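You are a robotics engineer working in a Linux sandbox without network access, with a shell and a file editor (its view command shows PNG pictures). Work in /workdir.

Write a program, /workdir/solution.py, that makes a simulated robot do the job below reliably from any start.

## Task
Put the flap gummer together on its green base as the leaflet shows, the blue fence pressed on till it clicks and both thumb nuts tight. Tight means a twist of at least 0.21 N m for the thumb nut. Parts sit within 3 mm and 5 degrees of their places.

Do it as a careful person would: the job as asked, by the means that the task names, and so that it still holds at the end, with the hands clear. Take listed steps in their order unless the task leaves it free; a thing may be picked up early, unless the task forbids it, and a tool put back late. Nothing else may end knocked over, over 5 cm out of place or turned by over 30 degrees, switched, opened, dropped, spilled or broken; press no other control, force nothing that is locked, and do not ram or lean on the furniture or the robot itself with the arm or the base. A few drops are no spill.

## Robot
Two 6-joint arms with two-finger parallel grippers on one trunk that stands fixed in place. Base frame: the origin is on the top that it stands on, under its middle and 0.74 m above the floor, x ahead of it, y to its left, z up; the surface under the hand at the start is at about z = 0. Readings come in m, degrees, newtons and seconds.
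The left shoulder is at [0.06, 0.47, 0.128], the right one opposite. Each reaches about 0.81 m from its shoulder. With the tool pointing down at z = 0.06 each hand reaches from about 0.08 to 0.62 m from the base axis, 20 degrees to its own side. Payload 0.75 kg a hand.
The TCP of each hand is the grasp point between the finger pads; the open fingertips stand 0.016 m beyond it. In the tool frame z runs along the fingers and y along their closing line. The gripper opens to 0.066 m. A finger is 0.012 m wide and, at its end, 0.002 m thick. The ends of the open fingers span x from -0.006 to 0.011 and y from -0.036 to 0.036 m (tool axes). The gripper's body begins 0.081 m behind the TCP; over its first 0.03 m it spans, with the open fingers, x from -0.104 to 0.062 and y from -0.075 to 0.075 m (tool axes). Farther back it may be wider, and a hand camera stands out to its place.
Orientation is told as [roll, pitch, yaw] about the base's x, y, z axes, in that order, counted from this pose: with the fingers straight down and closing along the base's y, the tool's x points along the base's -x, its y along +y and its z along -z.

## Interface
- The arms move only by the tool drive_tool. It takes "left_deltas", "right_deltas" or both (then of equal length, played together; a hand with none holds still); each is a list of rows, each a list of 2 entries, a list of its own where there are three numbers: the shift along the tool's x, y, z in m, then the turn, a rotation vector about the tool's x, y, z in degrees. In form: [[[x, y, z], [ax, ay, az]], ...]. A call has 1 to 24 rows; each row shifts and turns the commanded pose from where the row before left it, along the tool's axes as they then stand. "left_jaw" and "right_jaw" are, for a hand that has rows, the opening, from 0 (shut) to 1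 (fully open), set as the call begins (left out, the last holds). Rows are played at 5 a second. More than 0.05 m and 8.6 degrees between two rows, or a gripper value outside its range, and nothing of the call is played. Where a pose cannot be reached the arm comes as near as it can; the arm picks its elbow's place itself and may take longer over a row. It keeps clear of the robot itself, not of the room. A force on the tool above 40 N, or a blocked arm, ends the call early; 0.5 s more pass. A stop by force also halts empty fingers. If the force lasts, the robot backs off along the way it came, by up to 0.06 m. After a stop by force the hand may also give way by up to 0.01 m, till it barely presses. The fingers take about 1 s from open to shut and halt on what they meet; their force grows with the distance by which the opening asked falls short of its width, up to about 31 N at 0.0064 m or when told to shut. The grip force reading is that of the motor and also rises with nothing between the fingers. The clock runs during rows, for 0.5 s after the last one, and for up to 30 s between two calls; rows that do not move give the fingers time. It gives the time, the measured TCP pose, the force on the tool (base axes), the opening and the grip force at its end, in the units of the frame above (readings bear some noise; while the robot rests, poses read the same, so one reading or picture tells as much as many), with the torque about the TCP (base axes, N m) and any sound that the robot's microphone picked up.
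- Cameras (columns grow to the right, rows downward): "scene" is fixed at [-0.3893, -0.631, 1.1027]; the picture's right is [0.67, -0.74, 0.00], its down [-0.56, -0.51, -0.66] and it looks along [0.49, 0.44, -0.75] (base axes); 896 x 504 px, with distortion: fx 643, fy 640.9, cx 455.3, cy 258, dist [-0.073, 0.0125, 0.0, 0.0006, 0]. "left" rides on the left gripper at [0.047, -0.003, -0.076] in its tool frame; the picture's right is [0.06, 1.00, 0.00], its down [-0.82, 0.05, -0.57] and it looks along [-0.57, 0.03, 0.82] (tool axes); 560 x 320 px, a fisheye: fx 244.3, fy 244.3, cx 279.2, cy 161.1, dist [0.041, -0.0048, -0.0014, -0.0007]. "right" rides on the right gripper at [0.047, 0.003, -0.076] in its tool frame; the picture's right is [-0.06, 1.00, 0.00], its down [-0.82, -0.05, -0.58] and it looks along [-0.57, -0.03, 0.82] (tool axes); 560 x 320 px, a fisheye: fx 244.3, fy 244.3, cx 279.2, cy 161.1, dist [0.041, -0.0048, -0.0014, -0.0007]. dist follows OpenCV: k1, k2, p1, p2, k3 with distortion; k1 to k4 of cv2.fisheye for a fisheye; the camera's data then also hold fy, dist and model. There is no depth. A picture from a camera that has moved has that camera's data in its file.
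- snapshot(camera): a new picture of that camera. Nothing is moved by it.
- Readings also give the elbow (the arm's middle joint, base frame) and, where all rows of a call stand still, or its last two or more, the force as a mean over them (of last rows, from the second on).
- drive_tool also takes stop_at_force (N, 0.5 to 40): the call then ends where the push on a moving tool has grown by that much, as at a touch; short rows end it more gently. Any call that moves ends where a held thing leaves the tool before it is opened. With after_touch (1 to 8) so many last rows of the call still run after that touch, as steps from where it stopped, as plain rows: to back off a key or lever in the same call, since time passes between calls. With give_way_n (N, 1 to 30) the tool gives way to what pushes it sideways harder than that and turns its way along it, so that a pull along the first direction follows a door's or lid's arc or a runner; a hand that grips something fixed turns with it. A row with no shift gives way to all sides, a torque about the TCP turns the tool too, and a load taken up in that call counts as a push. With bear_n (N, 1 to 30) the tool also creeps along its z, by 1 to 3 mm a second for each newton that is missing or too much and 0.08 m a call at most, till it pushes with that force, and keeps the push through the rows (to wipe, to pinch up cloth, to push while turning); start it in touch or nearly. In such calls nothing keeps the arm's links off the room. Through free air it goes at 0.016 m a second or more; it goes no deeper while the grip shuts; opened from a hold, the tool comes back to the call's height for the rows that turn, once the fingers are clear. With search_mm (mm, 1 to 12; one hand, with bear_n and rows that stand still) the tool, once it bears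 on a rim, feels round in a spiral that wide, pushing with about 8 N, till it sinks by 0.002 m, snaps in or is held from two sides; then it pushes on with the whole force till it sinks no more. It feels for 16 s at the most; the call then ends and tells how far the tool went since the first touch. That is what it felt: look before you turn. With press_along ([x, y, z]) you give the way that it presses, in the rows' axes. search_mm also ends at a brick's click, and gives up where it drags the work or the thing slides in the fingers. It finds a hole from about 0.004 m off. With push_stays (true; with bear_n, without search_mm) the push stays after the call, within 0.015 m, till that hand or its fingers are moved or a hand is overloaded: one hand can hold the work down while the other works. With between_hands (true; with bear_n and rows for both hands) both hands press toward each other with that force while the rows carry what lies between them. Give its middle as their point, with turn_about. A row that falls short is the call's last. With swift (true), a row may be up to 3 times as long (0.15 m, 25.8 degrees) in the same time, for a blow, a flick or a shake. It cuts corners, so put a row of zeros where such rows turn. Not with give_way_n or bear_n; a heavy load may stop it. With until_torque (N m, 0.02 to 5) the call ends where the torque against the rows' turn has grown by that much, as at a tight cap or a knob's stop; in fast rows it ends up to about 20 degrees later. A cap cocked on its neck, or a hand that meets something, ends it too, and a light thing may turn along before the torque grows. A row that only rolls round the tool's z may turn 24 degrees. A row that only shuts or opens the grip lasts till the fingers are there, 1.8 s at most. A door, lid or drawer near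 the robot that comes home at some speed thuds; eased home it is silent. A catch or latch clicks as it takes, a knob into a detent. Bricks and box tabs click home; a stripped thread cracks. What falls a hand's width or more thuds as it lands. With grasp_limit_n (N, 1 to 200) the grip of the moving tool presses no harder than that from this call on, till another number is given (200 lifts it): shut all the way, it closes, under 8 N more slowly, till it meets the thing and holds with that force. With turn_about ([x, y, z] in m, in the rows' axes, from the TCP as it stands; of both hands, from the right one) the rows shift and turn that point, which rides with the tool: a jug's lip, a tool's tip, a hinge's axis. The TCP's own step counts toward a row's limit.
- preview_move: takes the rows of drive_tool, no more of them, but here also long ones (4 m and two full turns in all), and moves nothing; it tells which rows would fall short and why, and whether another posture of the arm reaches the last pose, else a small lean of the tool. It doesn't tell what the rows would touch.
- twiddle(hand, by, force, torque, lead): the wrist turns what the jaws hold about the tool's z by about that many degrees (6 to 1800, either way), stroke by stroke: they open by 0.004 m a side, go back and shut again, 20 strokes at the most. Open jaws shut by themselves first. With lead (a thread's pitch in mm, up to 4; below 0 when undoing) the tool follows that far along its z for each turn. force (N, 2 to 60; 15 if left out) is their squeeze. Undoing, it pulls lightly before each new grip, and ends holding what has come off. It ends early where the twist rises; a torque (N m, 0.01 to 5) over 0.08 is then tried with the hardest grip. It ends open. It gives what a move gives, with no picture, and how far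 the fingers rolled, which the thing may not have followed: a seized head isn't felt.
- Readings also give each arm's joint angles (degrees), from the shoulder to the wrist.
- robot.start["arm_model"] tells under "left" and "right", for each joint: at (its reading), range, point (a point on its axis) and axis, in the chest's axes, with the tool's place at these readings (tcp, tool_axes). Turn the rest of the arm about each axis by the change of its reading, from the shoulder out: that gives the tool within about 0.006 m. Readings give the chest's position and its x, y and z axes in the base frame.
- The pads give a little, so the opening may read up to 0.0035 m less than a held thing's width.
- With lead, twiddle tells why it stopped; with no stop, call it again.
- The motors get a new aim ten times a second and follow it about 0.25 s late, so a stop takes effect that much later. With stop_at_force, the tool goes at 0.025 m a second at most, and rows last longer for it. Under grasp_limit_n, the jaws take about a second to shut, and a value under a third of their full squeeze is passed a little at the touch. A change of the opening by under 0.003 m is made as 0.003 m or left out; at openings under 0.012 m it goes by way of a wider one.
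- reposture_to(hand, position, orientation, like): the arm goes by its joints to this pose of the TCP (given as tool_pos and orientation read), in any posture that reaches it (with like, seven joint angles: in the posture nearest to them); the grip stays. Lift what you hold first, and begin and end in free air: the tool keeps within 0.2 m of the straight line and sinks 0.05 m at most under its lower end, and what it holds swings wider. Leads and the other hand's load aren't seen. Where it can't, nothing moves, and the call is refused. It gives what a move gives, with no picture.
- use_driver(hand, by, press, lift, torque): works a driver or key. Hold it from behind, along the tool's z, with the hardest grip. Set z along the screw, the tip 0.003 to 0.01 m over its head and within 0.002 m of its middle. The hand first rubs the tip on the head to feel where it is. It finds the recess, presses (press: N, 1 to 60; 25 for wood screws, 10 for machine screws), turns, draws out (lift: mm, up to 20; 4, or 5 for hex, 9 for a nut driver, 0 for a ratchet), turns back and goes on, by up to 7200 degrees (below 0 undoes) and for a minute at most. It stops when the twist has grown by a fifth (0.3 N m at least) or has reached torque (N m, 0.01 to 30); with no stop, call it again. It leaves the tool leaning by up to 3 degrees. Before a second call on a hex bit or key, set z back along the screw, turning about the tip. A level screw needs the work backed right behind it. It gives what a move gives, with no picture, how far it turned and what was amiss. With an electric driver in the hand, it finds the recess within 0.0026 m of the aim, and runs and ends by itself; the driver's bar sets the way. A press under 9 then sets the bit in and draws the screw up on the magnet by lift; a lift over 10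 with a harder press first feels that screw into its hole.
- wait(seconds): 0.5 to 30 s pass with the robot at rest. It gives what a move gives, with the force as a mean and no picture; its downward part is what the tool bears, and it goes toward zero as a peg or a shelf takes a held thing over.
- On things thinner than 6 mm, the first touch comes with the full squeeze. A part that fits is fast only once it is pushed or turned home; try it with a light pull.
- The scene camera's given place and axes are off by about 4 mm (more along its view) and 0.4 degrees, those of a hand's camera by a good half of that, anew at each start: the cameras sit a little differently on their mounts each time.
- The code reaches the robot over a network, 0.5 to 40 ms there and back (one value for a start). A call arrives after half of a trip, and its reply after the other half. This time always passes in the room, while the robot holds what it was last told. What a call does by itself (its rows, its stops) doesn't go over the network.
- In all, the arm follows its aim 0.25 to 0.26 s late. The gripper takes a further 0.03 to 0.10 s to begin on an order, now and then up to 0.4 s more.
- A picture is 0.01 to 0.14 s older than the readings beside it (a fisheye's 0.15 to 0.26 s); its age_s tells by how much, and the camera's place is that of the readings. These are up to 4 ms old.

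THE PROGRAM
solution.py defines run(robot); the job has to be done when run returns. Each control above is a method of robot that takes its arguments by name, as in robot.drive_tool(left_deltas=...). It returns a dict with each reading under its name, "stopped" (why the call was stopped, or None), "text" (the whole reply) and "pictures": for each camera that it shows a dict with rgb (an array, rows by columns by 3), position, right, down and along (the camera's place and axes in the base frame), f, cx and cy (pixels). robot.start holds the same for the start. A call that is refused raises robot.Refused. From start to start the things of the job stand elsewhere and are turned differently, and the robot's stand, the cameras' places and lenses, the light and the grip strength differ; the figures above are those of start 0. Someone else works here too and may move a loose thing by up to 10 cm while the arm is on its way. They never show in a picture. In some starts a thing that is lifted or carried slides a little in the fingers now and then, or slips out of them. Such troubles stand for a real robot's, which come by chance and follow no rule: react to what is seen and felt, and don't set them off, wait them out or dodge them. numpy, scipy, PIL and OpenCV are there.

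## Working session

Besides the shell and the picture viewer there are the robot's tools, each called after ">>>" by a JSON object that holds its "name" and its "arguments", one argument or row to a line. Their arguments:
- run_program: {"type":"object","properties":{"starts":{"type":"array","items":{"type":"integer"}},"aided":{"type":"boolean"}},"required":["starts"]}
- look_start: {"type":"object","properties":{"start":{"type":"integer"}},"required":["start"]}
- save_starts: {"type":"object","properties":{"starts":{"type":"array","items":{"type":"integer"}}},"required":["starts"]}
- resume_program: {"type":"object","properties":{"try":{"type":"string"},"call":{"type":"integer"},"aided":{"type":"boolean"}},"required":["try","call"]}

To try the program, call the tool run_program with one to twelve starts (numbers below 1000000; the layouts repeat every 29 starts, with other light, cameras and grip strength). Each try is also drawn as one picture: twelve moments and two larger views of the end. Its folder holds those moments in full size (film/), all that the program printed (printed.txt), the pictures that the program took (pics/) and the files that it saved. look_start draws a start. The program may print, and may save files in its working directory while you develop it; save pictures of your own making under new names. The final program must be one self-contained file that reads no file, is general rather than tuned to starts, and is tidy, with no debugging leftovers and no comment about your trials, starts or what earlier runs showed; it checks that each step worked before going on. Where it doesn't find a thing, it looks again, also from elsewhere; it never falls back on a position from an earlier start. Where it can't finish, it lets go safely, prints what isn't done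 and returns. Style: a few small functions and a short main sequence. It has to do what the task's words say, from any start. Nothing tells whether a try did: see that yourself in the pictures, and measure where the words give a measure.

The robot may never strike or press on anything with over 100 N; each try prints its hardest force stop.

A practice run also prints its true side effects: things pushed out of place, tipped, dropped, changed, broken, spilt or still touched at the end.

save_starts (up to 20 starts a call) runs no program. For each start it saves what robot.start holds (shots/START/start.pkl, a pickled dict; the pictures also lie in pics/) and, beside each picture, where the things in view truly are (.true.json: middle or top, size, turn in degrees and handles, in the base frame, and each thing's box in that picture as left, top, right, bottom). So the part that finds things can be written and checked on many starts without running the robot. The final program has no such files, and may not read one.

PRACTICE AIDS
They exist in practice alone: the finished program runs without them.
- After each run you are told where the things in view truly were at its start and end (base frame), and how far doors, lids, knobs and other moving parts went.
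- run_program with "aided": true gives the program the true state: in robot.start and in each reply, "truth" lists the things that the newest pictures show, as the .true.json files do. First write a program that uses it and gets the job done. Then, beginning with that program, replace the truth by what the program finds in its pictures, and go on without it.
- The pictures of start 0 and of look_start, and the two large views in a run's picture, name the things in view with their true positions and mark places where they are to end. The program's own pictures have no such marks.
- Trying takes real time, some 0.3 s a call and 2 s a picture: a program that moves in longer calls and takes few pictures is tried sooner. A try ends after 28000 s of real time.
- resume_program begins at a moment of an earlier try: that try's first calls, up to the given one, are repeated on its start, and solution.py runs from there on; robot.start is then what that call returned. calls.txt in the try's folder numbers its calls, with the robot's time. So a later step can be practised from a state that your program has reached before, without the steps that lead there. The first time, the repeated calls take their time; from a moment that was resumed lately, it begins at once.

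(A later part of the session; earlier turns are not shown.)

```bash
cd /workdir && cat src/c_vision.py
```

```text
# ---------------------------------------------------------------- pictures

class View:
    """A picture, scaled so that the table reads (1, 1, 1), with its camera and what hides parts of it."""

    def __init__(self, picture, camera, hiding=()):
        self.pose, self.hiding = camera, list(hiding)
        self.focal = np.array([picture['f'], picture['fy']])
        self.centre = np.array([picture['cx'], picture['cy']])
        self.dist, self.fisheye = np.array(picture['dist'], float), picture['model'] == 'fisheye'
        self.rgb, self.range = picture['rgb'], 0.6 if self.fisheye else 3.0
        self.size = np.array(self.rgb.shape[1::-1])
        self.image = self.rgb.astype(np.float32) / self.table_colour()
        self.slopes = {}

    def lens(self, square):
        k = self.dist if self.fisheye else np.r_[self.dist[[0, 1, 4]], 0]
        return 1 + square * (k[0] + square * (k[1] + square * (k[2] + square * k[3])))

    def project(self, points):
        """Pixels of points in the room."""
        X = (points - self.pose[:3, 3]) @ self.pose[:3, :3]
        r = np.hypot(X[..., 0], X[..., 1]) + 1e-9
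        off_axis = np.minimum(np.arctan2(r, X[..., 2]), 1.5 if self.fisheye else 1.0)
        a = off_axis if self.fisheye else np.tan(off_axis)
        return X[..., :2] * (a * self.lens(a * a) / r)[..., None] * self.focal + self.centre

    def rays(self, pixels):
        m = (pixels - self.centre) / self.focal
        a = r = norm(m, axis=-1) + 1e-9
        for _ in range(4):
            a = r / self.lens(np.minimum(a * a, 2.2))
        a = a if self.fisheye else np.arctan(a)
        return np.concatenate([m * (np.sin(a) / r)[..., None], np.cos(a)[..., None]], -1) @ self.pose[:3, :3].T

    def ground(self, pixels, z=0.0):
        """Where the rays of these pixels meet the level z."""
        rays, eye = self.rays(pixels), self.pose[:3, 3]
        return eye + rays * ((z - eye[2]) / np.minimum(rays[..., 2], -0.02))[..., None]

    def inside(self, pixels, margin=3):
        within = ((pixels >= margin) & (pixels < self.size - 1 - margin)).all(-1)
        return within & (norm(pixels - self.centre, axis=-1) < 276 - margin) if self.fisheye else within

    def grid(self, gap):
        return np.stack(np.meshgrid(*(np.arange(0, n, gap) for n in self.size)), -1)

    def table_colour(self):
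        spots = self.ground(self.grid(4))
        rgb = self.rgb[::4, ::4].astype(np.float32) + 1
        tint = rgb[..., 2] / rgb[..., 0]
        likely = (abs(spots[..., 0] - 0.27) < 0.33) & (abs(spots[..., 1]) < 0.7) & (tint > 0.62) & (tint < 1.0)
        likely &= rgb[..., 1] > 0.62 * np.percentile(rgb[..., 1], 92)
        return np.median(rgb[likely] if likely.sum() > 50 else rgb.reshape(-1, 3), axis=0)

    @cached_property
    def clear(self):
        """Which pixels show the room, and not the fingers or the lens's rim."""
        pixels = self.grid(4).astype(float) + 1.5
        hidden = self.trace(self.rays(pixels).reshape(-1, 3), self.hiding)[1].reshape(pixels.shape[:2]) >= 0
        hidden = cv2.dilate((hidden | ~self.inside(pixels, 0)).astype(np.uint8), np.ones((3, 3)))
        return cv2.resize(1 - hidden, tuple(self.size), interpolation=cv2.INTER_NEAREST).astype(np.float32)

    def slope(self, blur):
        """Colour gradients along the columns and rows, scaled to the height of a step."""
        if blur not in self.slopes:
            soft = cv2.GaussianBlur(self.image, (0, 0), blur) * np.hypot(blur, 1.3) * 2.5 / 8
            self.slopes[blur] = np.stack([cv2.Sobel(soft, -1, 1, 0), cv2.Sobel(soft, -1, 0, 1)], 2)
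        return self.slopes[blur]

    def trace(self, rays, bodies):
        """For each ray: the distance to the nearest body, that body's number, its colour and its normal."""
        depth, which = np.full(len(rays), np.inf), np.full(len(rays), -1)
        colour, normal = np.tile(SHADED_TABLE, (len(rays), 1)), np.tile(UP, (len(rays), 1))
        for index, (shape, T) in enumerate(bodies):
            d, face = shape.cast(apply(inv(T), self.pose[:3, 3]), rays @ T[:3, :3], T[2, 3] > 0.02)
            hit = d < depth
            depth[hit], which[hit] = d[hit], index
            colour[hit] = np.array([COLOURS[name][:4] for name in shape.colours])[shape.owner[face[hit]]]
            normal[hit] = shape.normals[face[hit]] @ T[:3, :3].T if shape.faceted else UP
        colour[:, :3] *= 0.68 + 0.32 * normal[:, 2:]
        return depth, which, colour, normal


class Edges:
    """Points along the visible edges of some bodies, with the step in colour to expect across each."""

    def __init__(self, view, bodies, around=(), gap=2.5, most=900):
        eye = view.pose[:3, 3]
        ends = np.vstack([apply(T, shape.ends[shape.outline(apply(inv(T), eye))]) for shape, T in bodies])
        tips = view.project(ends)
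        length = np.minimum(norm(tips[:, 1] - tips[:, 0], axis=1), 500)
        total = np.r_[0, np.cumsum(length)]
        marks = np.arange(gap / 2, total[-1], max(gap, total[-1] / most / 3))
        i = np.searchsorted(total, marks) - 1
        along = ends[i, 1] - ends[i, 0]
        points = ends[i, 0] + along * ((marks - total[i]) / length[i])[:, None]
        keep = view.inside(view.project(points))
        points, along = points[keep], along[keep]
        pixels = view.project(points)
        across = unit(view.project(points + 1e-3 * along) - pixels)[:, ::-1] * [1, -1]
        rays = view.rays(pixels + np.array([0, -1, 1])[:, None, None] * across).reshape(-1, 3)
        depth, which, colour, normal = (a.reshape(3, len(points), *a.shape[1:])
                                        for a in view.trace(rays, [*bodies, *around]))
        distance = norm(points - eye, axis=1)
        ours = (which >= 0) & (which < len(bodies))
        keep = (depth[0] > distance - 1.2 * MM) & ours[1:].any(0) & (ours | (depth > distance - 4 * MM)).all(0)
        change = colour[2, :, :3] - colour[1, :, :3]
        keep &= (norm(change, axis=1) > 0.12) | ((normal[1] * normal[2]).sum(1) < 0.7)
        for margin in (-3, 3):
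            keep[keep] = view.trace(view.rays(pixels[keep] + margin * across[keep]), view.hiding)[1] < 0
        self.points, self.pixels, self.across = points[keep], pixels[keep], across[keep]
        change = change[keep]
        self.expected = unit(change - 0.7 * change.mean(1, keepdims=True))
        self.height = (change * self.expected).sum(1)
        self.sure = np.minimum(self.height / 0.18, 1) * colour[1:, keep, 3].min(0)
        shaded = self.points[:, 2] < min(ends[..., 2].min() + 2.5 * MM, 9 * MM)
        self.weight = np.where(shaded, 0.25, 1.0) * (self.sure + 0.2)

    def response(self, steps):
        """How well measured colour steps (edge by sample by 3) fit the expected ones."""
        signed = (steps * self.expected[:, None]).sum(-1)
        return self.sure[:, None] * signed + (1 - self.sure[:, None]) * norm(steps, axis=-1)

    def motion(self, view, frame):
        """Pixel shifts of the points for each of the six small motions of a frame."""
        local = apply(inv(frame), self.points)
        moved = [view.project(apply(frame @ step(d), local)) for d in np.eye(6) * 1e-5]
        return (np.stack(moved, -1) - self.pixels[..., None]) / 1e-5

    def match(self, view, reach):
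        """Distance across each edge to the step that fits best, and that step's height."""
        offsets = np.arange(-reach - 0.5, reach + 0.51, 0.5)
        where = (self.pixels[:, None] + offsets[:, None] * self.across[:, None]).astype(np.float32)
        slopes = view.slope(0.8)
        steps = sum(cv2.remap(slopes[:, :, k], where, None, cv2.INTER_CUBIC) * self.across[:, k, None, None]
                    for k in (0, 1))
        g = np.maximum(self.response(steps), 0)
        before, here, after = g[:, :-2], g[:, 1:-1], g[:, 2:]
        peaks = ((here >= before) & (here > after)) * here
        best = (np.sqrt(peaks) * np.exp(-0.8 * (offsets[1:-1] / reach) ** 2)).argmax(1)
        fine = 0.25 * (before - after) / np.minimum(before - 2 * here + after, -1e-6)
        rows = np.arange(len(best))
        return offsets[1:-1][best] + np.clip(fine[rows, best], -0.3, 0.3), peaks[rows, best]


def spread(shift, turn):
    """The covariance of a pose that may be off by so many mm and degrees, about or along each axis."""
    return np.diag(np.r_[np.ones(3) * shift * MM, np.ones(3) * turn * DEG] ** 2)


def seen_from(T, doubt):
    """The covariance of a frame's pose, turned into that of a frame that rides on it at T."""
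    slopes = vector(inv(T) @ np.array([step(d) for d in np.eye(6) * 1e-4]) @ T).T / 1e-4
    return slopes @ doubt @ slopes.T


class Fit:
    """A fitted pose with its information matrix, the edge points, and which and what share of them agree."""

    def __init__(self, T, information=np.zeros((6, 6)), points=np.zeros((1, 3)), agree=np.zeros(1, bool), weights=None):
        self.pose, self.information, self.points, self.agree = T, information, points, agree
        self.share, self.count = np.average(agree, weights=weights), agree.sum()


def search_edges(view, edges, frame, doubt):
    """The small motion of a frame that lays the edges best on the picture, by sampling ever more narrowly."""
    random = np.random.default_rng(0)
    pick = np.sort(random.permutation(len(edges.points))[:260])
    motion, sure = edges.motion(view, frame)[pick], edges.sure[pick, None]
    height, across = edges.height[pick, None], edges.across[pick]
    mean, root = np.zeros(6), np.linalg.cholesky(doubt)
    for count in (1500, 700, 400, 300, 300):
        blur = np.clip(np.median(norm(motion @ root, axis=(1, 2))) / 4, 1, 4).round()
        tries = np.vstack([mean, mean + random.normal(size=(count, 6)) @ root.T])
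        at = edges.pixels[pick, :, None] + motion @ tries.T
        u, v = (np.clip(at[:, k] + 0.5, 0, view.size[k] - 1).astype(int) for k in (0, 1))
        steps = np.einsum('ptkc,pk->ptc', view.slope(blur)[v, u], across.astype(np.float32))
        signed = np.einsum('ptc,pc->pt', steps, edges.expected[pick])
        response = sure * signed + (1 - sure) * norm(steps, axis=-1)
        weight = np.sqrt(height + 0.1) * edges.weight[pick, None]
        score = (weight * np.tanh(1.5 * response / (height + 0.15))).sum(0) / weight.sum()
        score -= 0.004 * (tries @ inv(doubt) * tries).sum(1)
        best = tries[np.argsort(-score)[:count // 40]]
        mean = best[:3].mean(0)
        root = np.linalg.cholesky(0.9 * np.cov(best.T) + 0.1 * root @ root.T)
    return best[0]


def fit_pose(view, bodies, doubt, around=(), coarse=True):
    """Move bodies together till their edges lie on the picture. doubt: the covariance of the first one's pose."""
    first = frame = bodies[0][1]
    for reach in ((None, 3.5, 2.5, 2.0) if coarse else (3.5, 2.5, 2.0)):
        edges = Edges(view, [(shape, frame @ inv(first) @ T) for shape, T in bodies], around)
        if len(edges.points) < 12:
            return Fit(first)
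        if reach is None:
            frame = frame @ step(search_edges(view, edges, frame, doubt))
            continue
        offset, height = edges.match(view, reach)
        slope = np.einsum('pk,pkm->pm', edges.across, edges.motion(view, frame))
        weight, change = np.clip((height - 0.02) / 0.14, 0, 1) * edges.weight, np.zeros(6)
        prior, gone = inv(doubt), vector(inv(first) @ frame)
        for _ in range(8):
            robust = weight / (1 + ((offset - slope @ change) / (0.22 * reach)) ** 2)
            information = slope.T @ (slope * robust[:, None])
            change = np.linalg.solve(information + prior, slope.T @ (robust * offset) - prior @ gone)
        frame = frame @ step(change)
        agree = (abs(offset - slope @ change) < 1.0) & (height > 0.025 + 0.2 * edges.height * edges.sure)
        result = Fit(frame, information, edges.points, agree, edges.weight)
    return result


def likeness(image, name):
    """How well each pixel has a colour of the kit, from 0 to 1."""
    *colour, _, hue_range, light_range = COLOURS[name]
    total = image.sum(-1, keepdims=True) + 0.02
    hue = ((image / total - np.float32(colour) / sum(colour)) ** 2).sum(-1) / hue_range ** 2
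    light = np.log(total[..., 0] / sum(colour)) ** 2 / light_range ** 2
    return 1 / (1 + (hue + light) ** 2)


def match_probes(probes, yaws, cell):
    """The best sum of probes (map, x, y, weight) about each cell of some maps, and the turn at which it comes."""
    pad = int(max(np.hypot(x, y) for _, x, y, _ in probes) / cell) + 2
    padded = {id(layer): np.pad(layer.astype(np.float32), pad) for layer, *_ in probes}
    h, w = probes[0][0].shape
    best, turn = np.zeros((2, h, w), np.float32)
    for yaw in yaws:
        score = np.zeros_like(best)
        for layer, x, y, weight in probes:
            j, i = (apply(flat(yaw=yaw), np.array([x, y, 0]))[:2] / cell).round().astype(int) + pad
            cv2.scaleAdd(padded[id(layer)][i:i + h, j:j + w], weight, score, score)
        turn[score > best], best = yaw, np.maximum(best, score)
    return best, turn


def spot(view, kind, middle, reach, most=4, covers=()):
    """Likely poses, with scores, of a kind that lies within reach of a point: by its colour, outline and holes."""
    length, width, top = kind.face
    cell = 2.5 * MM if kind.holes is not None else width / 12
    steps = np.arange(-reach - length / 2, reach + length / 2, cell)
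    cells = np.stack(np.meshgrid(middle[0] + steps, middle[1] + steps, top), -1)[:, :, 0].astype(np.float32)
    pixels = view.project(cells).astype(np.float32)
    clear = view.clear.copy()
    for shape, T in covers:
        cv2.fillConvexPoly(clear, cv2.convexHull(view.project(apply(T, shape.ends[:72, 0])).astype(np.int32)), 0)
    seen = cv2.remap(clear, pixels, None, cv2.INTER_NEAREST) * (norm(cells - view.pose[:3, 3], axis=-1) < view.range)
    x, y, w, h = cv2.boundingRect(seen.astype(np.uint8))
    if min(w, h) < 8:
        return []
    cells, pixels, seen = (a[y:y + h, x:x + w] for a in (cells, pixels, seen))
    image = cv2.remap(view.image, pixels, None, cv2.INTER_LINEAR)
    like = (likeness(image, kind.colour) - 0.5) * seen
    face, rim = cv2.blur(like, (int(0.4 * width / cell) * 2 + 1,) * 2), cv2.blur(like, (3, 3))
    along, gap = np.linspace(-1, 1, int(length / width) + 1), 2.2 * cell
    probes = [(face, a * (length - width) / 2, 0, 1 / len(along)) for a in along]
    probes += [(rim, a * length * 0.4, s * (width / 2 + gap), -0.1) for a in (-1, 0, 1) for s in BOTH]
    probes += [(rim, s * (length / 2 + gap), t * width / 4, -0.1) for s in BOTH for t in BOTH]
    if kind.holes is not None:
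        grey = image.mean(-1) + 0.03
        dots = 1 - grey / cv2.morphologyEx(grey, cv2.MORPH_CLOSE, cv2.getStructuringElement(cv2.MORPH_ELLIPSE, (7, 7)))
        dots = np.minimum(cv2.GaussianBlur(dots * seen, (0, 0), 1.0), 0.4)
        probes += [(dots, s * kind.holes * MM, 0, 0.6) for s in BOTH]
    yaws = np.linspace(-0.1, 0.1, 5) if kind is BASE else np.arange(0, np.pi, 3.5 * cell / length)
    best, turn = match_probes(probes, yaws, cell)
    peaks = (best >= cv2.dilate(best, np.ones((9, 9)))) & (best > 0.3) & (norm(cells[..., :2] - middle[:2], axis=-1) < reach)
    found = sorted(zip(best[peaks], turn[peaks], cells[peaks]), key=lambda peak: -peak[0])[:most]
    return [(score, flat(*at[:2], kind.rise, yaw)) for score, yaw, at in found]


def showing(view, pixels, shape, T, around, name):
    """The picture at those of some pixels where a shape would show the colour of this name."""
    pixels = pixels[view.inside(pixels)]
    _, which, colour, _ = view.trace(view.rays(pixels), [(shape, T), *around, *view.hiding])
    shown = (which == 0) & (norm(unit(colour[:, :3]) - unit(np.array(COLOURS[name][:3])), axis=1) < 1e-3)
    u, v = pixels[shown].round().astype(int).T
    return view.image[v, u]


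def colour_match(view, kind, T, around):
    """How well the picture has a part's colour where the part would show."""
    corners = view.project(apply(T, kind.shape.ends[:, 0]))
    pixels = np.stack(np.meshgrid(*np.linspace(corners.min(0), corners.max(0), 40).T), -1).reshape(-1, 2)
    like = likeness(showing(view, pixels, kind.shape, T, around, kind.colour), kind.colour)
    return like.sum() / max(len(like), 12)


def marked(view, kind, T, around):
    """How surely the black knob or the steel pins at one end of a part show where they should: from -1 to 1."""
    core = kind.mark.ends[:, 0]
    red, green, blue = showing(view, view.project(apply(T, core)), kind.shape, T, around, kind.mark.colours[0]).T
    there, needed = green < np.minimum(0.48, 1.2 * red), 0.55
    if kind is FEED:
        beside = np.vstack([core * [1, 1, 0] + [0, s * 8 * MM, kind.face[2]] for s in BOTH])
        board = showing(view, view.project(apply(T, beside)), kind.shape, T, around, kind.colour)
        there, needed = blue > max(0.73, 1.13 * np.median(np.r_[0.6, board[:, 2] / (board[:, 0] + 1e-3)])) * red, 0.22
    return np.clip(5 * (there - needed).sum(), -len(there), len(there)) / (len(there) + 0.3 * len(core))


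def fit_part(view, kind, T, around=(), slide=4, depth=3, tilt=1):
    """Fit a part that lies near the pose T, and tell how well it has its colours."""
    doubt = spread([slide, slide, 1], [min(tilt, 2), tilt, 3.5])
    ray = unit(apply(inv(T), view.pose[:3, 3]))
    doubt[:3, :3] += np.outer(ray, ray) * (depth * MM / ray[2]) ** 2
    fit = fit_pose(view, [(kind.shape, T)], doubt, around)
    fit.colour = colour_match(view, kind, fit.pose, around)
    return fit


def fit_either_way(view, kind, T, around, *doubts):
    """Fit a part, and turn it round if its ends differ and show the other way round."""
    fit = fit_part(view, kind, T, around, *doubts)
    if kind.mark and fit.share > 0.45:
        other = fit.pose @ flat(yaw=np.pi)
        if marked(view, kind, other, around) > marked(view, kind, fit.pose, around) + 0.3:
            say('   other way round') if doubts[0] != 4 else 0  # dev
            return fit_part(view, kind, other, around, *doubts)
    return fit
```

```bash
cd /workdir && cat src/d_arm.py src/e_room.py
```

```text
# ---------------------------------------------------------------- arms

STILL = [[0, 0, 0], [0, 0, 0]]
LIMITS = {'left': np.array([[-75.7, -40, 20, -85, 15, -168], [64.7, 79, 160, 85, 123, 168]]) * DEG,
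          'right': np.array([[-64.7, -40, 20, -85, 15, -168], [75.7, 79, 160, 85, 123, 168]]) * DEG}
LEVERS = np.array([0.45, 0.45, 0.3, 0.2, 0.2, 0.14])


def hand_balls():
    """Balls that fill the shut hand, with some room to spare round its body: x, y, z, radius and the finger's side."""
    balls = [(x, y, -84, 19, 0) for x in (-7, 7) for y in np.linspace(-63, 63, 8)]
    balls += [(x, y, -101, 18, 0) for x in (-68, -83, -98) for y in (-11, 11)]
    balls += [(52, 0, -82, 15, 0), (40, 0, -98, 22, 0), (-5, 0, -114, 42, 0), (-85, 0, -122, 36, 0)]
    balls += [(0, 0, z, 42, 0) for z in (-150, -185, -220)]
    for z in (14.5, 11, 6, 0, -8, -18, -30, -43, -58):
        t = min((16 - z) / 61, 1.1)
        r = max(0.4 + 11 * t, 1.2)
        balls += [(x, s * (4 * t + r), z, r, s) for x in np.linspace(r - 4 - 16 * t, 10 + 16 * t - r, 3) for s in BOTH]
    return np.array(balls) * [MM, MM, MM, MM, 1]


HAND = hand_balls()


def about(axis, angles):
    """Rotation matrices about the y (1) or z (2) axis."""
    R = np.zeros(np.shape(angles) + (3, 3))
    i, j = (axis + 1) % 3, (axis + 2) % 3
    R[..., axis, axis] = 1
    R[..., i, i] = R[..., j, j] = np.cos(angles)
    R[..., j, i] = np.sin(angles)
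    R[..., i, j] = -R[..., j, i]
    return R


class Linkage:
    """An arm's geometry. Its six angles: swivel, upper arm from upright, elbow, forearm roll, wrist, hand roll."""

    def __init__(self, start, side):
        model = start['arm_model'][side]
        chain = np.array([model['point'][1], model['point'][3], model['point'][5], model['tcp']])
        self.shoulder = chain[0] + start['chest position']
        self.upper, self.fore, self.hand = norm(np.diff(chain, axis=0), axis=1)

    def joints(self, q):
        """Elbow, wrist and the forearm's axes."""
        swivel = about(2, q[..., 0])
        forearm = swivel @ about(1, q[..., 1] + q[..., 2])
        elbow = self.shoulder + self.upper * (swivel @ about(1, q[..., 1]))[..., 2]
        return elbow, elbow + self.fore * forearm[..., 2], forearm

    def forward(self, q):
        _, wrist, forearm = self.joints(q)
        T = np.tile(np.eye(4), q.shape[:-1] + (1, 1))
        T[..., :3, :3] = forearm @ about(2, q[..., 3]) @ about(1, q[..., 4]) @ about(2, q[..., 5])
        T[..., :3, 3] = wrist + self.hand * T[..., :3, 2]
        return T

    def inverse(self, T):
        """Angles for tool poses; out of reach, the elbow comes out straight."""
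        x, y, z = np.moveaxis(T[..., :3, 3] - self.hand * T[..., :3, 2] - self.shoulder, -1, 0)
        a, b = self.upper, self.fore
        elbow = np.arccos(np.clip((x * x + y * y + z * z - a * a - b * b) / (2 * a * b), -1, 1))
        upper = np.arctan2(np.hypot(x, y), z) - np.arctan2(b * np.sin(elbow), a + b * np.cos(elbow))
        swivel = np.arctan2(y, x)
        M = (about(2, swivel) @ about(1, upper + elbow)).swapaxes(-1, -2) @ T[..., :3, :3]
        return np.stack([swivel, upper, elbow, np.arctan2(M[..., 1, 2], M[..., 0, 2]),
                         np.arccos(np.clip(M[..., 2, 2], -1, 1)), np.arctan2(M[..., 2, 1], -M[..., 2, 0])], -1)

    def clearance(self, q, width, things, load=np.zeros((0, 3)), most=0.04):
        """The least gap to some things in each posture, for the arm and the points of a load in its hand."""
        tool, (elbow, wrist, _) = self.forward(q), self.joints(q)
        hand = np.vstack([HAND, np.pad(load, ((0, 0), (0, 2)))])
        local = hand[:, :3] + np.multiply.outer(width, np.outer(hand[:, 4], [0, 0.5, 0]))
        corner = self.shoulder + (about(2, q[:, 0]) @ about(1, q[:, 1] - 0.2))[..., 2] * 0.3
        links = [corner, *(elbow + (wrist - elbow) * t for t in np.linspace(0, 0.85, 6))]
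        balls = np.concatenate([local @ tool[:, :3, :3].swapaxes(1, 2) + tool[:, None, :3, 3], np.stack(links, 1)], 1)
        return clearance(balls, np.r_[hand[:, 3], [0.055] * len(links)], things, most)


def camera_pose(picture):
    u, _, v = np.linalg.svd(np.array([picture['right'], picture['down'], picture['along']]).T)
    T = pose(picture['position'])
    T[:3, :3] = u @ v
    return T


class Arm(Linkage):
    """One arm. The motors' angles are in read; q and tool are what they truly stand for."""

    def __init__(self, robot, side):
        super().__init__(robot.start, side)
        self.robot, self.side = robot, side
        self.offsets, self.sightings, self.postures, self.setbacks = np.zeros(7), [], [], []
        self.take(robot.start)
        self.command, self.adrift, self.learned = self.read, True, np.zeros((2, 6))
        self.part = self.held = self.grip = self.span = None
        self.sounds, self.haven = [], self.q
        picture = robot.start['pictures'][side]
        self.mount = inv(self.tool) @ camera_pose(picture)
        view = View(picture, self.mount)
        fingers = fit_pose(view, [(finger_shape(self.width), np.eye(4))], spread(3, 0.12))
        self.mount = inv(fingers.pose) @ self.mount
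        self.window = View(picture, self.mount, [(finger_shape(self.width), np.eye(4))])
        self.openness = np.minimum(cv2.distanceTransform(np.pad(self.window.clear, 1).astype(np.uint8), cv2.DIST_L2, 3) / 25, 1)

    def take(self, reply):
        turn = Rotation.from_euler('xyz', reply[self.side + '_orientation'], degrees=True).as_rotvec()
        self.read = self.inverse(pose(reply[self.side + '_tool_pos'], turn) @ DOWN)
        self.push, self.twist = reply[self.side + '_contact_force'][2], reply[self.side + '_wrist_torque'][2]
        self.width, self.reply = reply[self.side + '_width'], reply

    def error(self, q, offsets=None):
        """How far the joints are from their readings: a constant part, and a sag that grows with the reach."""
        offsets = self.offsets if offsets is None else offsets
        error = q * 0 + offsets[:6]
        error[..., 1] += offsets[6] * (np.sin(q[..., 1]) - 0.4)
        return error

    @property
    def q(self):
        return self.read + self.error(self.read)

    @property
    def tool(self):
        return self.forward(self.q)

    def room(self, q):
        """How far each joint is from the end of its range."""
        read, (low, high) = q - self.error(q), LIMITS[self.side]
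        return np.minimum(read - low, high - read)

    def allows(self, q):
        return self.room(q).min(-1) > 0

    def setback(self, what):
        """A trouble for which the present posture may be to blame, so that others are preferred from now on."""
        self.setbacks.append(self.q)
        return Trouble(what)

    def call(self, control, **arguments):
        """Use one of the robot's controls; gives why it stopped short, if it did."""
        try:
            self.take(getattr(self.robot, control)(**arguments))
        except self.robot.Refused as refusal:
            raise Trouble(f'{control} was refused: {refusal}')
        self.sounds.append(self.reply.get('heard') or '')
        return self.reply['stopped'] or next((text for name, text in self.reply.items() if 'out of reach' in name), None)

    def drive(self, rows, **options):
        why = self.call('drive_tool', **{self.side + '_deltas': rows}, **options)
        if why or 'bear_n' in options:
            self.reset()
        return why

    def reset(self):
        """Set the motors' aim anew to where the arm stands: a stop or a search leaves it at some unknown place."""
        down = np.clip((self.inverse(raised(self.tool, -2 * MM)) - self.q) / (0.05 * DEG), -1, 1)
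        self.command, self.adrift = self.read + self.lead(self.q, down * np.clip(0.3 + self.push / 10, 0, 1)), True
        aim = self.forward(self.command)
        turn = Rotation.from_matrix((aim @ DOWN)[:3, :3]).as_euler('xyz', degrees=True)
        with suppress(Trouble):
            self.adrift = bool(self.call('reposture_to', hand=self.side, position=aim[:3, 3].tolist(),
                                         orientation=turn.tolist(), like=self.reply[self.side + '_joint angles']))

    def heard(self, sound):
        return any(sound in text for text in self.sounds)

    def rows(self, aims):
        """Rows for drive_tool that lead the motors by the joints through some angles."""
        path = [self.command]
        for aim in aims:
            line = self.forward(np.linspace(path[-1], aim, 21))
            d = vector(inv(line[:-1]) @ line[1:]) * 20
            count = max(norm(d[:, :3], axis=1).max() / 0.042, norm(d[:, 3:], axis=1).max() / (8.2 * DEG))
            path += list(np.linspace(path[-1], aim, int(count) + 2)[1:])
        poses = self.forward(np.array(path))
        return [[d[:3].tolist(), (d[3:] / DEG).tolist()] for d in (vector(inv(a) @ b) for a, b in zip(poses, poses[1:]))]

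    def play(self, aims=(), hold=0, jaw=None, **options):
        """Aim the motors at these angles in turn, then stand for some rows."""
        rows = self.rows(aims) + [STILL] * hold
        if jaw is not None:
            options[self.side + '_jaw'] = float(min(jaw / 0.066, 1))
        for first in range(0, len(rows), 24):
            if why := self.drive(rows[first:first + 24], **options):
                raise (Trouble if 'held thing' in why else self.setback)(f'the {self.side} arm stopped: {why}')
        self.command = aims[-1] if len(aims) else self.command
        if abs(self.command - self.read).max() > 6 * DEG:
            self.reset()
            raise self.setback(f'the {self.side} arm did not get where it was sent')

    def lead(self, q, way):
        """How far a motor's aim has to be ahead of its joint: against the load, and against friction on its way."""
        upper, fore = np.sin(q[..., 1, None]), np.sin(q[..., 1, None] + q[..., 2, None])
        load = [0, 0.49, 0.12, 0, 0, 0] - upper * [0, 0.95, 0, 0, 0, 0] - fore * [0, 1.08, 0.77, 0, 0, 0]
        friction = [0.24, 0.4, 0.48, 0.12, 0.17, 0.28] + abs(upper) * [0, 0.53, 0, 0, 0, 0]
        return load * DEG + self.learned[0] + way * np.maximum(friction * DEG + self.learned[1], 0)

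    def steer(self, postures, learn=False, **options):
        """Take the joints through some postures; in free air, learn from how short of the last one they end."""
        q = np.vstack([self.q, *postures])
        way = np.clip(np.diff(q, axis=0) * len(postures) / (0.05 * DEG), -1, 1)
        self.play(q[1:] - self.error(q[1:]) + self.lead(q[1:], way), **options)
        short = np.clip(q[-1] - self.q, -0.4 * DEG, 0.4 * DEG)
        if learn and not self.adrift:
            self.learned = np.clip(self.learned + 0.15 * np.array([short, short * way[-1]]), -0.5 * DEG, 0.5 * DEG)

    def glide(self, T, pace=8 * MM, learn=True, **options):
        """Go gently and straight to a pose."""
        d = vector(inv(self.tool) @ T)
        count = int(max(norm(d[:3]), norm(d[3:]) * 0.15) / pace) + 1
        q = self.inverse(np.array([self.tool @ step(d * k) for k in np.linspace(0, 1, count + 1)]))
        if (self.room(q[-1]) < np.array([-0.6, -2, -7, -20, -2, -6]) * DEG).any() or abs(np.diff(q, axis=0)).max() > 1:
            raise self.setback(f'the {self.side} arm does not reach')
        self.steer(q[1:], learn, **options)

    def trim(self, goal, held, tolerance):
        """Turn the wrist's joints, which move finest, till a dip would bring a held frame to a goal."""
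        for _ in range(5):
            q, change = self.q, np.zeros(6)
            for _ in range(2):
                frames = self.forward(q + change + np.eye(7, 6, -1) * 1e-4) @ held
                misses = vector(inv(goal) @ frames)[:, [0, 1, 2, 5]] * [1, 1, 1, 0.06]
                slopes = (misses[1:] - misses[0]).T / 1e-4 * [0, 1, 0, 1, 1, 1]
                change -= np.linalg.solve(slopes.T @ slopes + np.eye(6) * 1e-4, slopes.T @ misses[0])
            change[1] = 0
            say('      trim', (change / DEG).round(2), (slopes @ change / MM).round(1))  # dev
            if norm((slopes @ change)[[0, 1, 3]]) < tolerance:
                break
            self.steer([q + np.clip(change, -2 * DEG, 2 * DEG)], learn=True, hold=1)

    def dip(self, depth, learn=False):
        """Lower the hand by the upper arm alone, which adds no error to the side."""
        turn = depth / norm(self.tool[:2, 3] - self.shoulder[:2]) * np.eye(6)[1]
        self.steer(np.linspace(self.q, self.q + turn, int(abs(depth) / (4 * MM)) + 2)[1:], learn)

    def roll(self, angle, pace, **options):
        """Roll the hand to an angle, pace degrees a row; gives why it stopped short, if it did."""
        turn = (angle - self.command[5]) / DEG
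        count = int(abs(turn) / pace) + 1
        self.command = np.r_[self.command[:5], angle]
        return self.drive([[[0, 0, 0], [0, 0, turn / count]]] * count + [STILL], **options)

    def bear(self, force, rows, **options):
        """Press straight down, going as far as that takes it."""
        below = self.inverse(raised(self.tool, -0.02))
        way = unit(apply(inv(self.forward(self.read)), self.forward(below - self.error(below))[:3, 3]))
        self.drive([STILL] * rows, bear_n=force, press_along=way.tolist(), **options)
        say('      bear', force, options, brief(self.reply, self.side), 'ADRIFT' * self.adrift)  # dev

    def look(self):
        picture = self.robot.snapshot(camera=self.side)['pictures'][self.side]
        return View(picture, self.tool @ self.mount, [(finger_shape(self.width), self.tool)])

    def note(self, view, fit):
        """Keep a sighting of the base, in place of any from much the same posture."""
        slopes = vector(inv(fit.pose) @ self.forward(self.q + np.eye(6) * 1e-4) @ inv(self.tool) @ fit.pose).T / 1e-4
        noise = inv(fit.information + np.eye(6) * 100) + slopes @ slopes.T * (0.2 * DEG) ** 2 + np.eye(6) * 1e-7
        self.sightings = [s for s in self.sightings if abs(s[0] - self.read).max() > 0.1]
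        self.sightings.append((self.read, inv(self.tool) @ fit.pose, inv(np.linalg.cholesky(noise))))

    def misses(self, offsets, base):
        """How badly offsets and a pose of the base explain the sightings, in standard deviations."""
        prior = offsets / np.array([1.5, 1.5, 1.5, 2.5, 2.5, 2.5, 1]) / DEG
        if not self.sightings:
            return prior
        read, seen, weight = map(np.array, zip(*self.sightings))
        misses = np.einsum('nij,nj->ni', weight, vector(inv(self.forward(read + self.error(read, offsets)) @ seen) @ base))
        return np.r_[prior, (misses / (1 + (misses ** 2).sum(1, keepdims=True) / 30) ** 0.25).ravel()]


def calibrate(arms, base):
    """Fit both arms' joint offsets and the base's place to all sightings of the base; gives that place."""
    def misses(x):
        return np.concatenate([arm.misses(own, flat(x[0], x[1], 0, x[2])) for arm, own in zip(arms, x[3:].reshape(2, -1))])

    x = least_squares(misses, np.r_[base[:2, 3], heading(base), arms[0].offsets, arms[1].offsets], x_scale=0.01, max_nfev=10).x
    arms[0].offsets, arms[1].offsets = x[3:].reshape(2, -1)
    return flat(x[0], x[1], 0, x[2])


# ---------------------------------------------------------------- the room

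STAND = Shape(box(0, 100, -212, 212, 0, 305, 'white'))


def upright(height, T, pad):
    return Thing(Shape(slab(1, 1, 0, height, 'black')), T, pad)


def level_at(height):
    return Thing(Shape(slab(4000, 4000, -1000, 0, 'table')), flat(z=height))


class Room:
    """A chart of where the table is bare, and the walls, leaflets and parts of the robot that stand on it."""

    CELL = 5 * MM

    def __init__(self, arms):
        self.cells = np.stack(np.meshgrid(np.arange(-0.15, 0.95, self.CELL), np.arange(-0.9, 1.0, self.CELL), 0), -1)[:, :, 0]
        self.sum, self.weight = np.zeros((2, *self.cells.shape[:2]))
        self.known = self.sum > 0
        self.robot = [upright(20, flat(), 0.054), upright(70, flat(), 0.042), upright(500, flat(z=0.095) @ tilted(lean=-19), 0.03)]
        self.robot += [upright(26, flat(*arm.shoulder[:2]), 0.12) for arm in arms]
        self.span = abs(arms[0].shoulder[1]) + 0.105

    def chart(self, view):
        pixels = view.project(self.cells).astype(np.float32)
        distance = norm(self.cells - view.pose[:3, 3], axis=-1)
        weight = cv2.remap(view.clear, pixels, None, cv2.INTER_NEAREST) * (distance < view.range + 0.1) / distance ** 8
        self.sum += weight * cv2.remap(likeness(cv2.GaussianBlur(view.image, (0, 0), 1), 'table'), pixels, None, cv2.INTER_LINEAR)
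        self.weight += weight
        self.bare = cv2.morphologyEx((self.sum > 0.62 * self.weight).astype(np.uint8), cv2.MORPH_OPEN, np.ones((2, 2))) > 0
        self.erase([])
        x, y, _ = self.cells[self.free > 0.02].T
        self.corner = np.array([max(x.max(), 0.6), max(y.max(), self.span - 0.02)]) + 0.02
        walls = Shape(box(0, 1000, -3000, 1000, -1000, 2000, 'table'), box(-3000, 1000, 0, 1000, -1000, 2000, 'table'))
        self.leaflets = self.find_leaflets()
        self.things = [*self.robot, Thing(walls, flat(*self.corner)), *self.leaflets]

    def erase(self, things):
        """Take things that are known by themselves off the chart, with their shadows."""
        self.known |= clearance(self.cells[:, :, None] + 0.01 * UP, 0, things) < 0.02
        self.free = cv2.distanceTransform((self.bare | self.known).astype(np.uint8), cv2.DIST_L2, 5) * self.CELL

    def find_leaflets(self):
        """Leaflets lean back toward the wall from a long straight edge with bare table before it and at its ends."""
        layer = cv2.GaussianBlur(np.where(self.weight > 0, self.bare - 0.5, 0), (0, 0), 1.5)
        probes = [(layer, x, y, weight / 27) for y in np.linspace(-0.19, 0.19, 9)
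                  for x, weight in ((-0.01, 1), (0.01, -1), (0.06, -0.5), (0.12, -0.5))]
        probes += [(layer, 0.015, s * y, weight / 9) for s in BOTH for y, weight in ((0.222, 1), (0.198, -1))]
        best, turn = match_probes(probes, np.arange(-10, 10.1) * DEG, self.CELL)
        best *= abs(self.corner[0] - 0.22 - self.cells[..., 0]) < 0.11
        peaks = (best >= cv2.dilate(best, np.ones((81, 41)))) & (best > 0.4)
        return [Thing(STAND, flat(*at, yaw) @ tilted(lean=26)) for at, yaw in zip(self.cells[peaks], turn[peaks])]

    def room_at(self, points):
        """How far these points are from anything but bare table."""
        j, i, _ = np.moveaxis(((points - self.cells[0, 0]) / self.CELL).round().astype(int), -1, 0)
        return self.free[np.clip(i, 0, self.free.shape[0] - 1), np.clip(j, 0, self.free.shape[1] - 1)]
```

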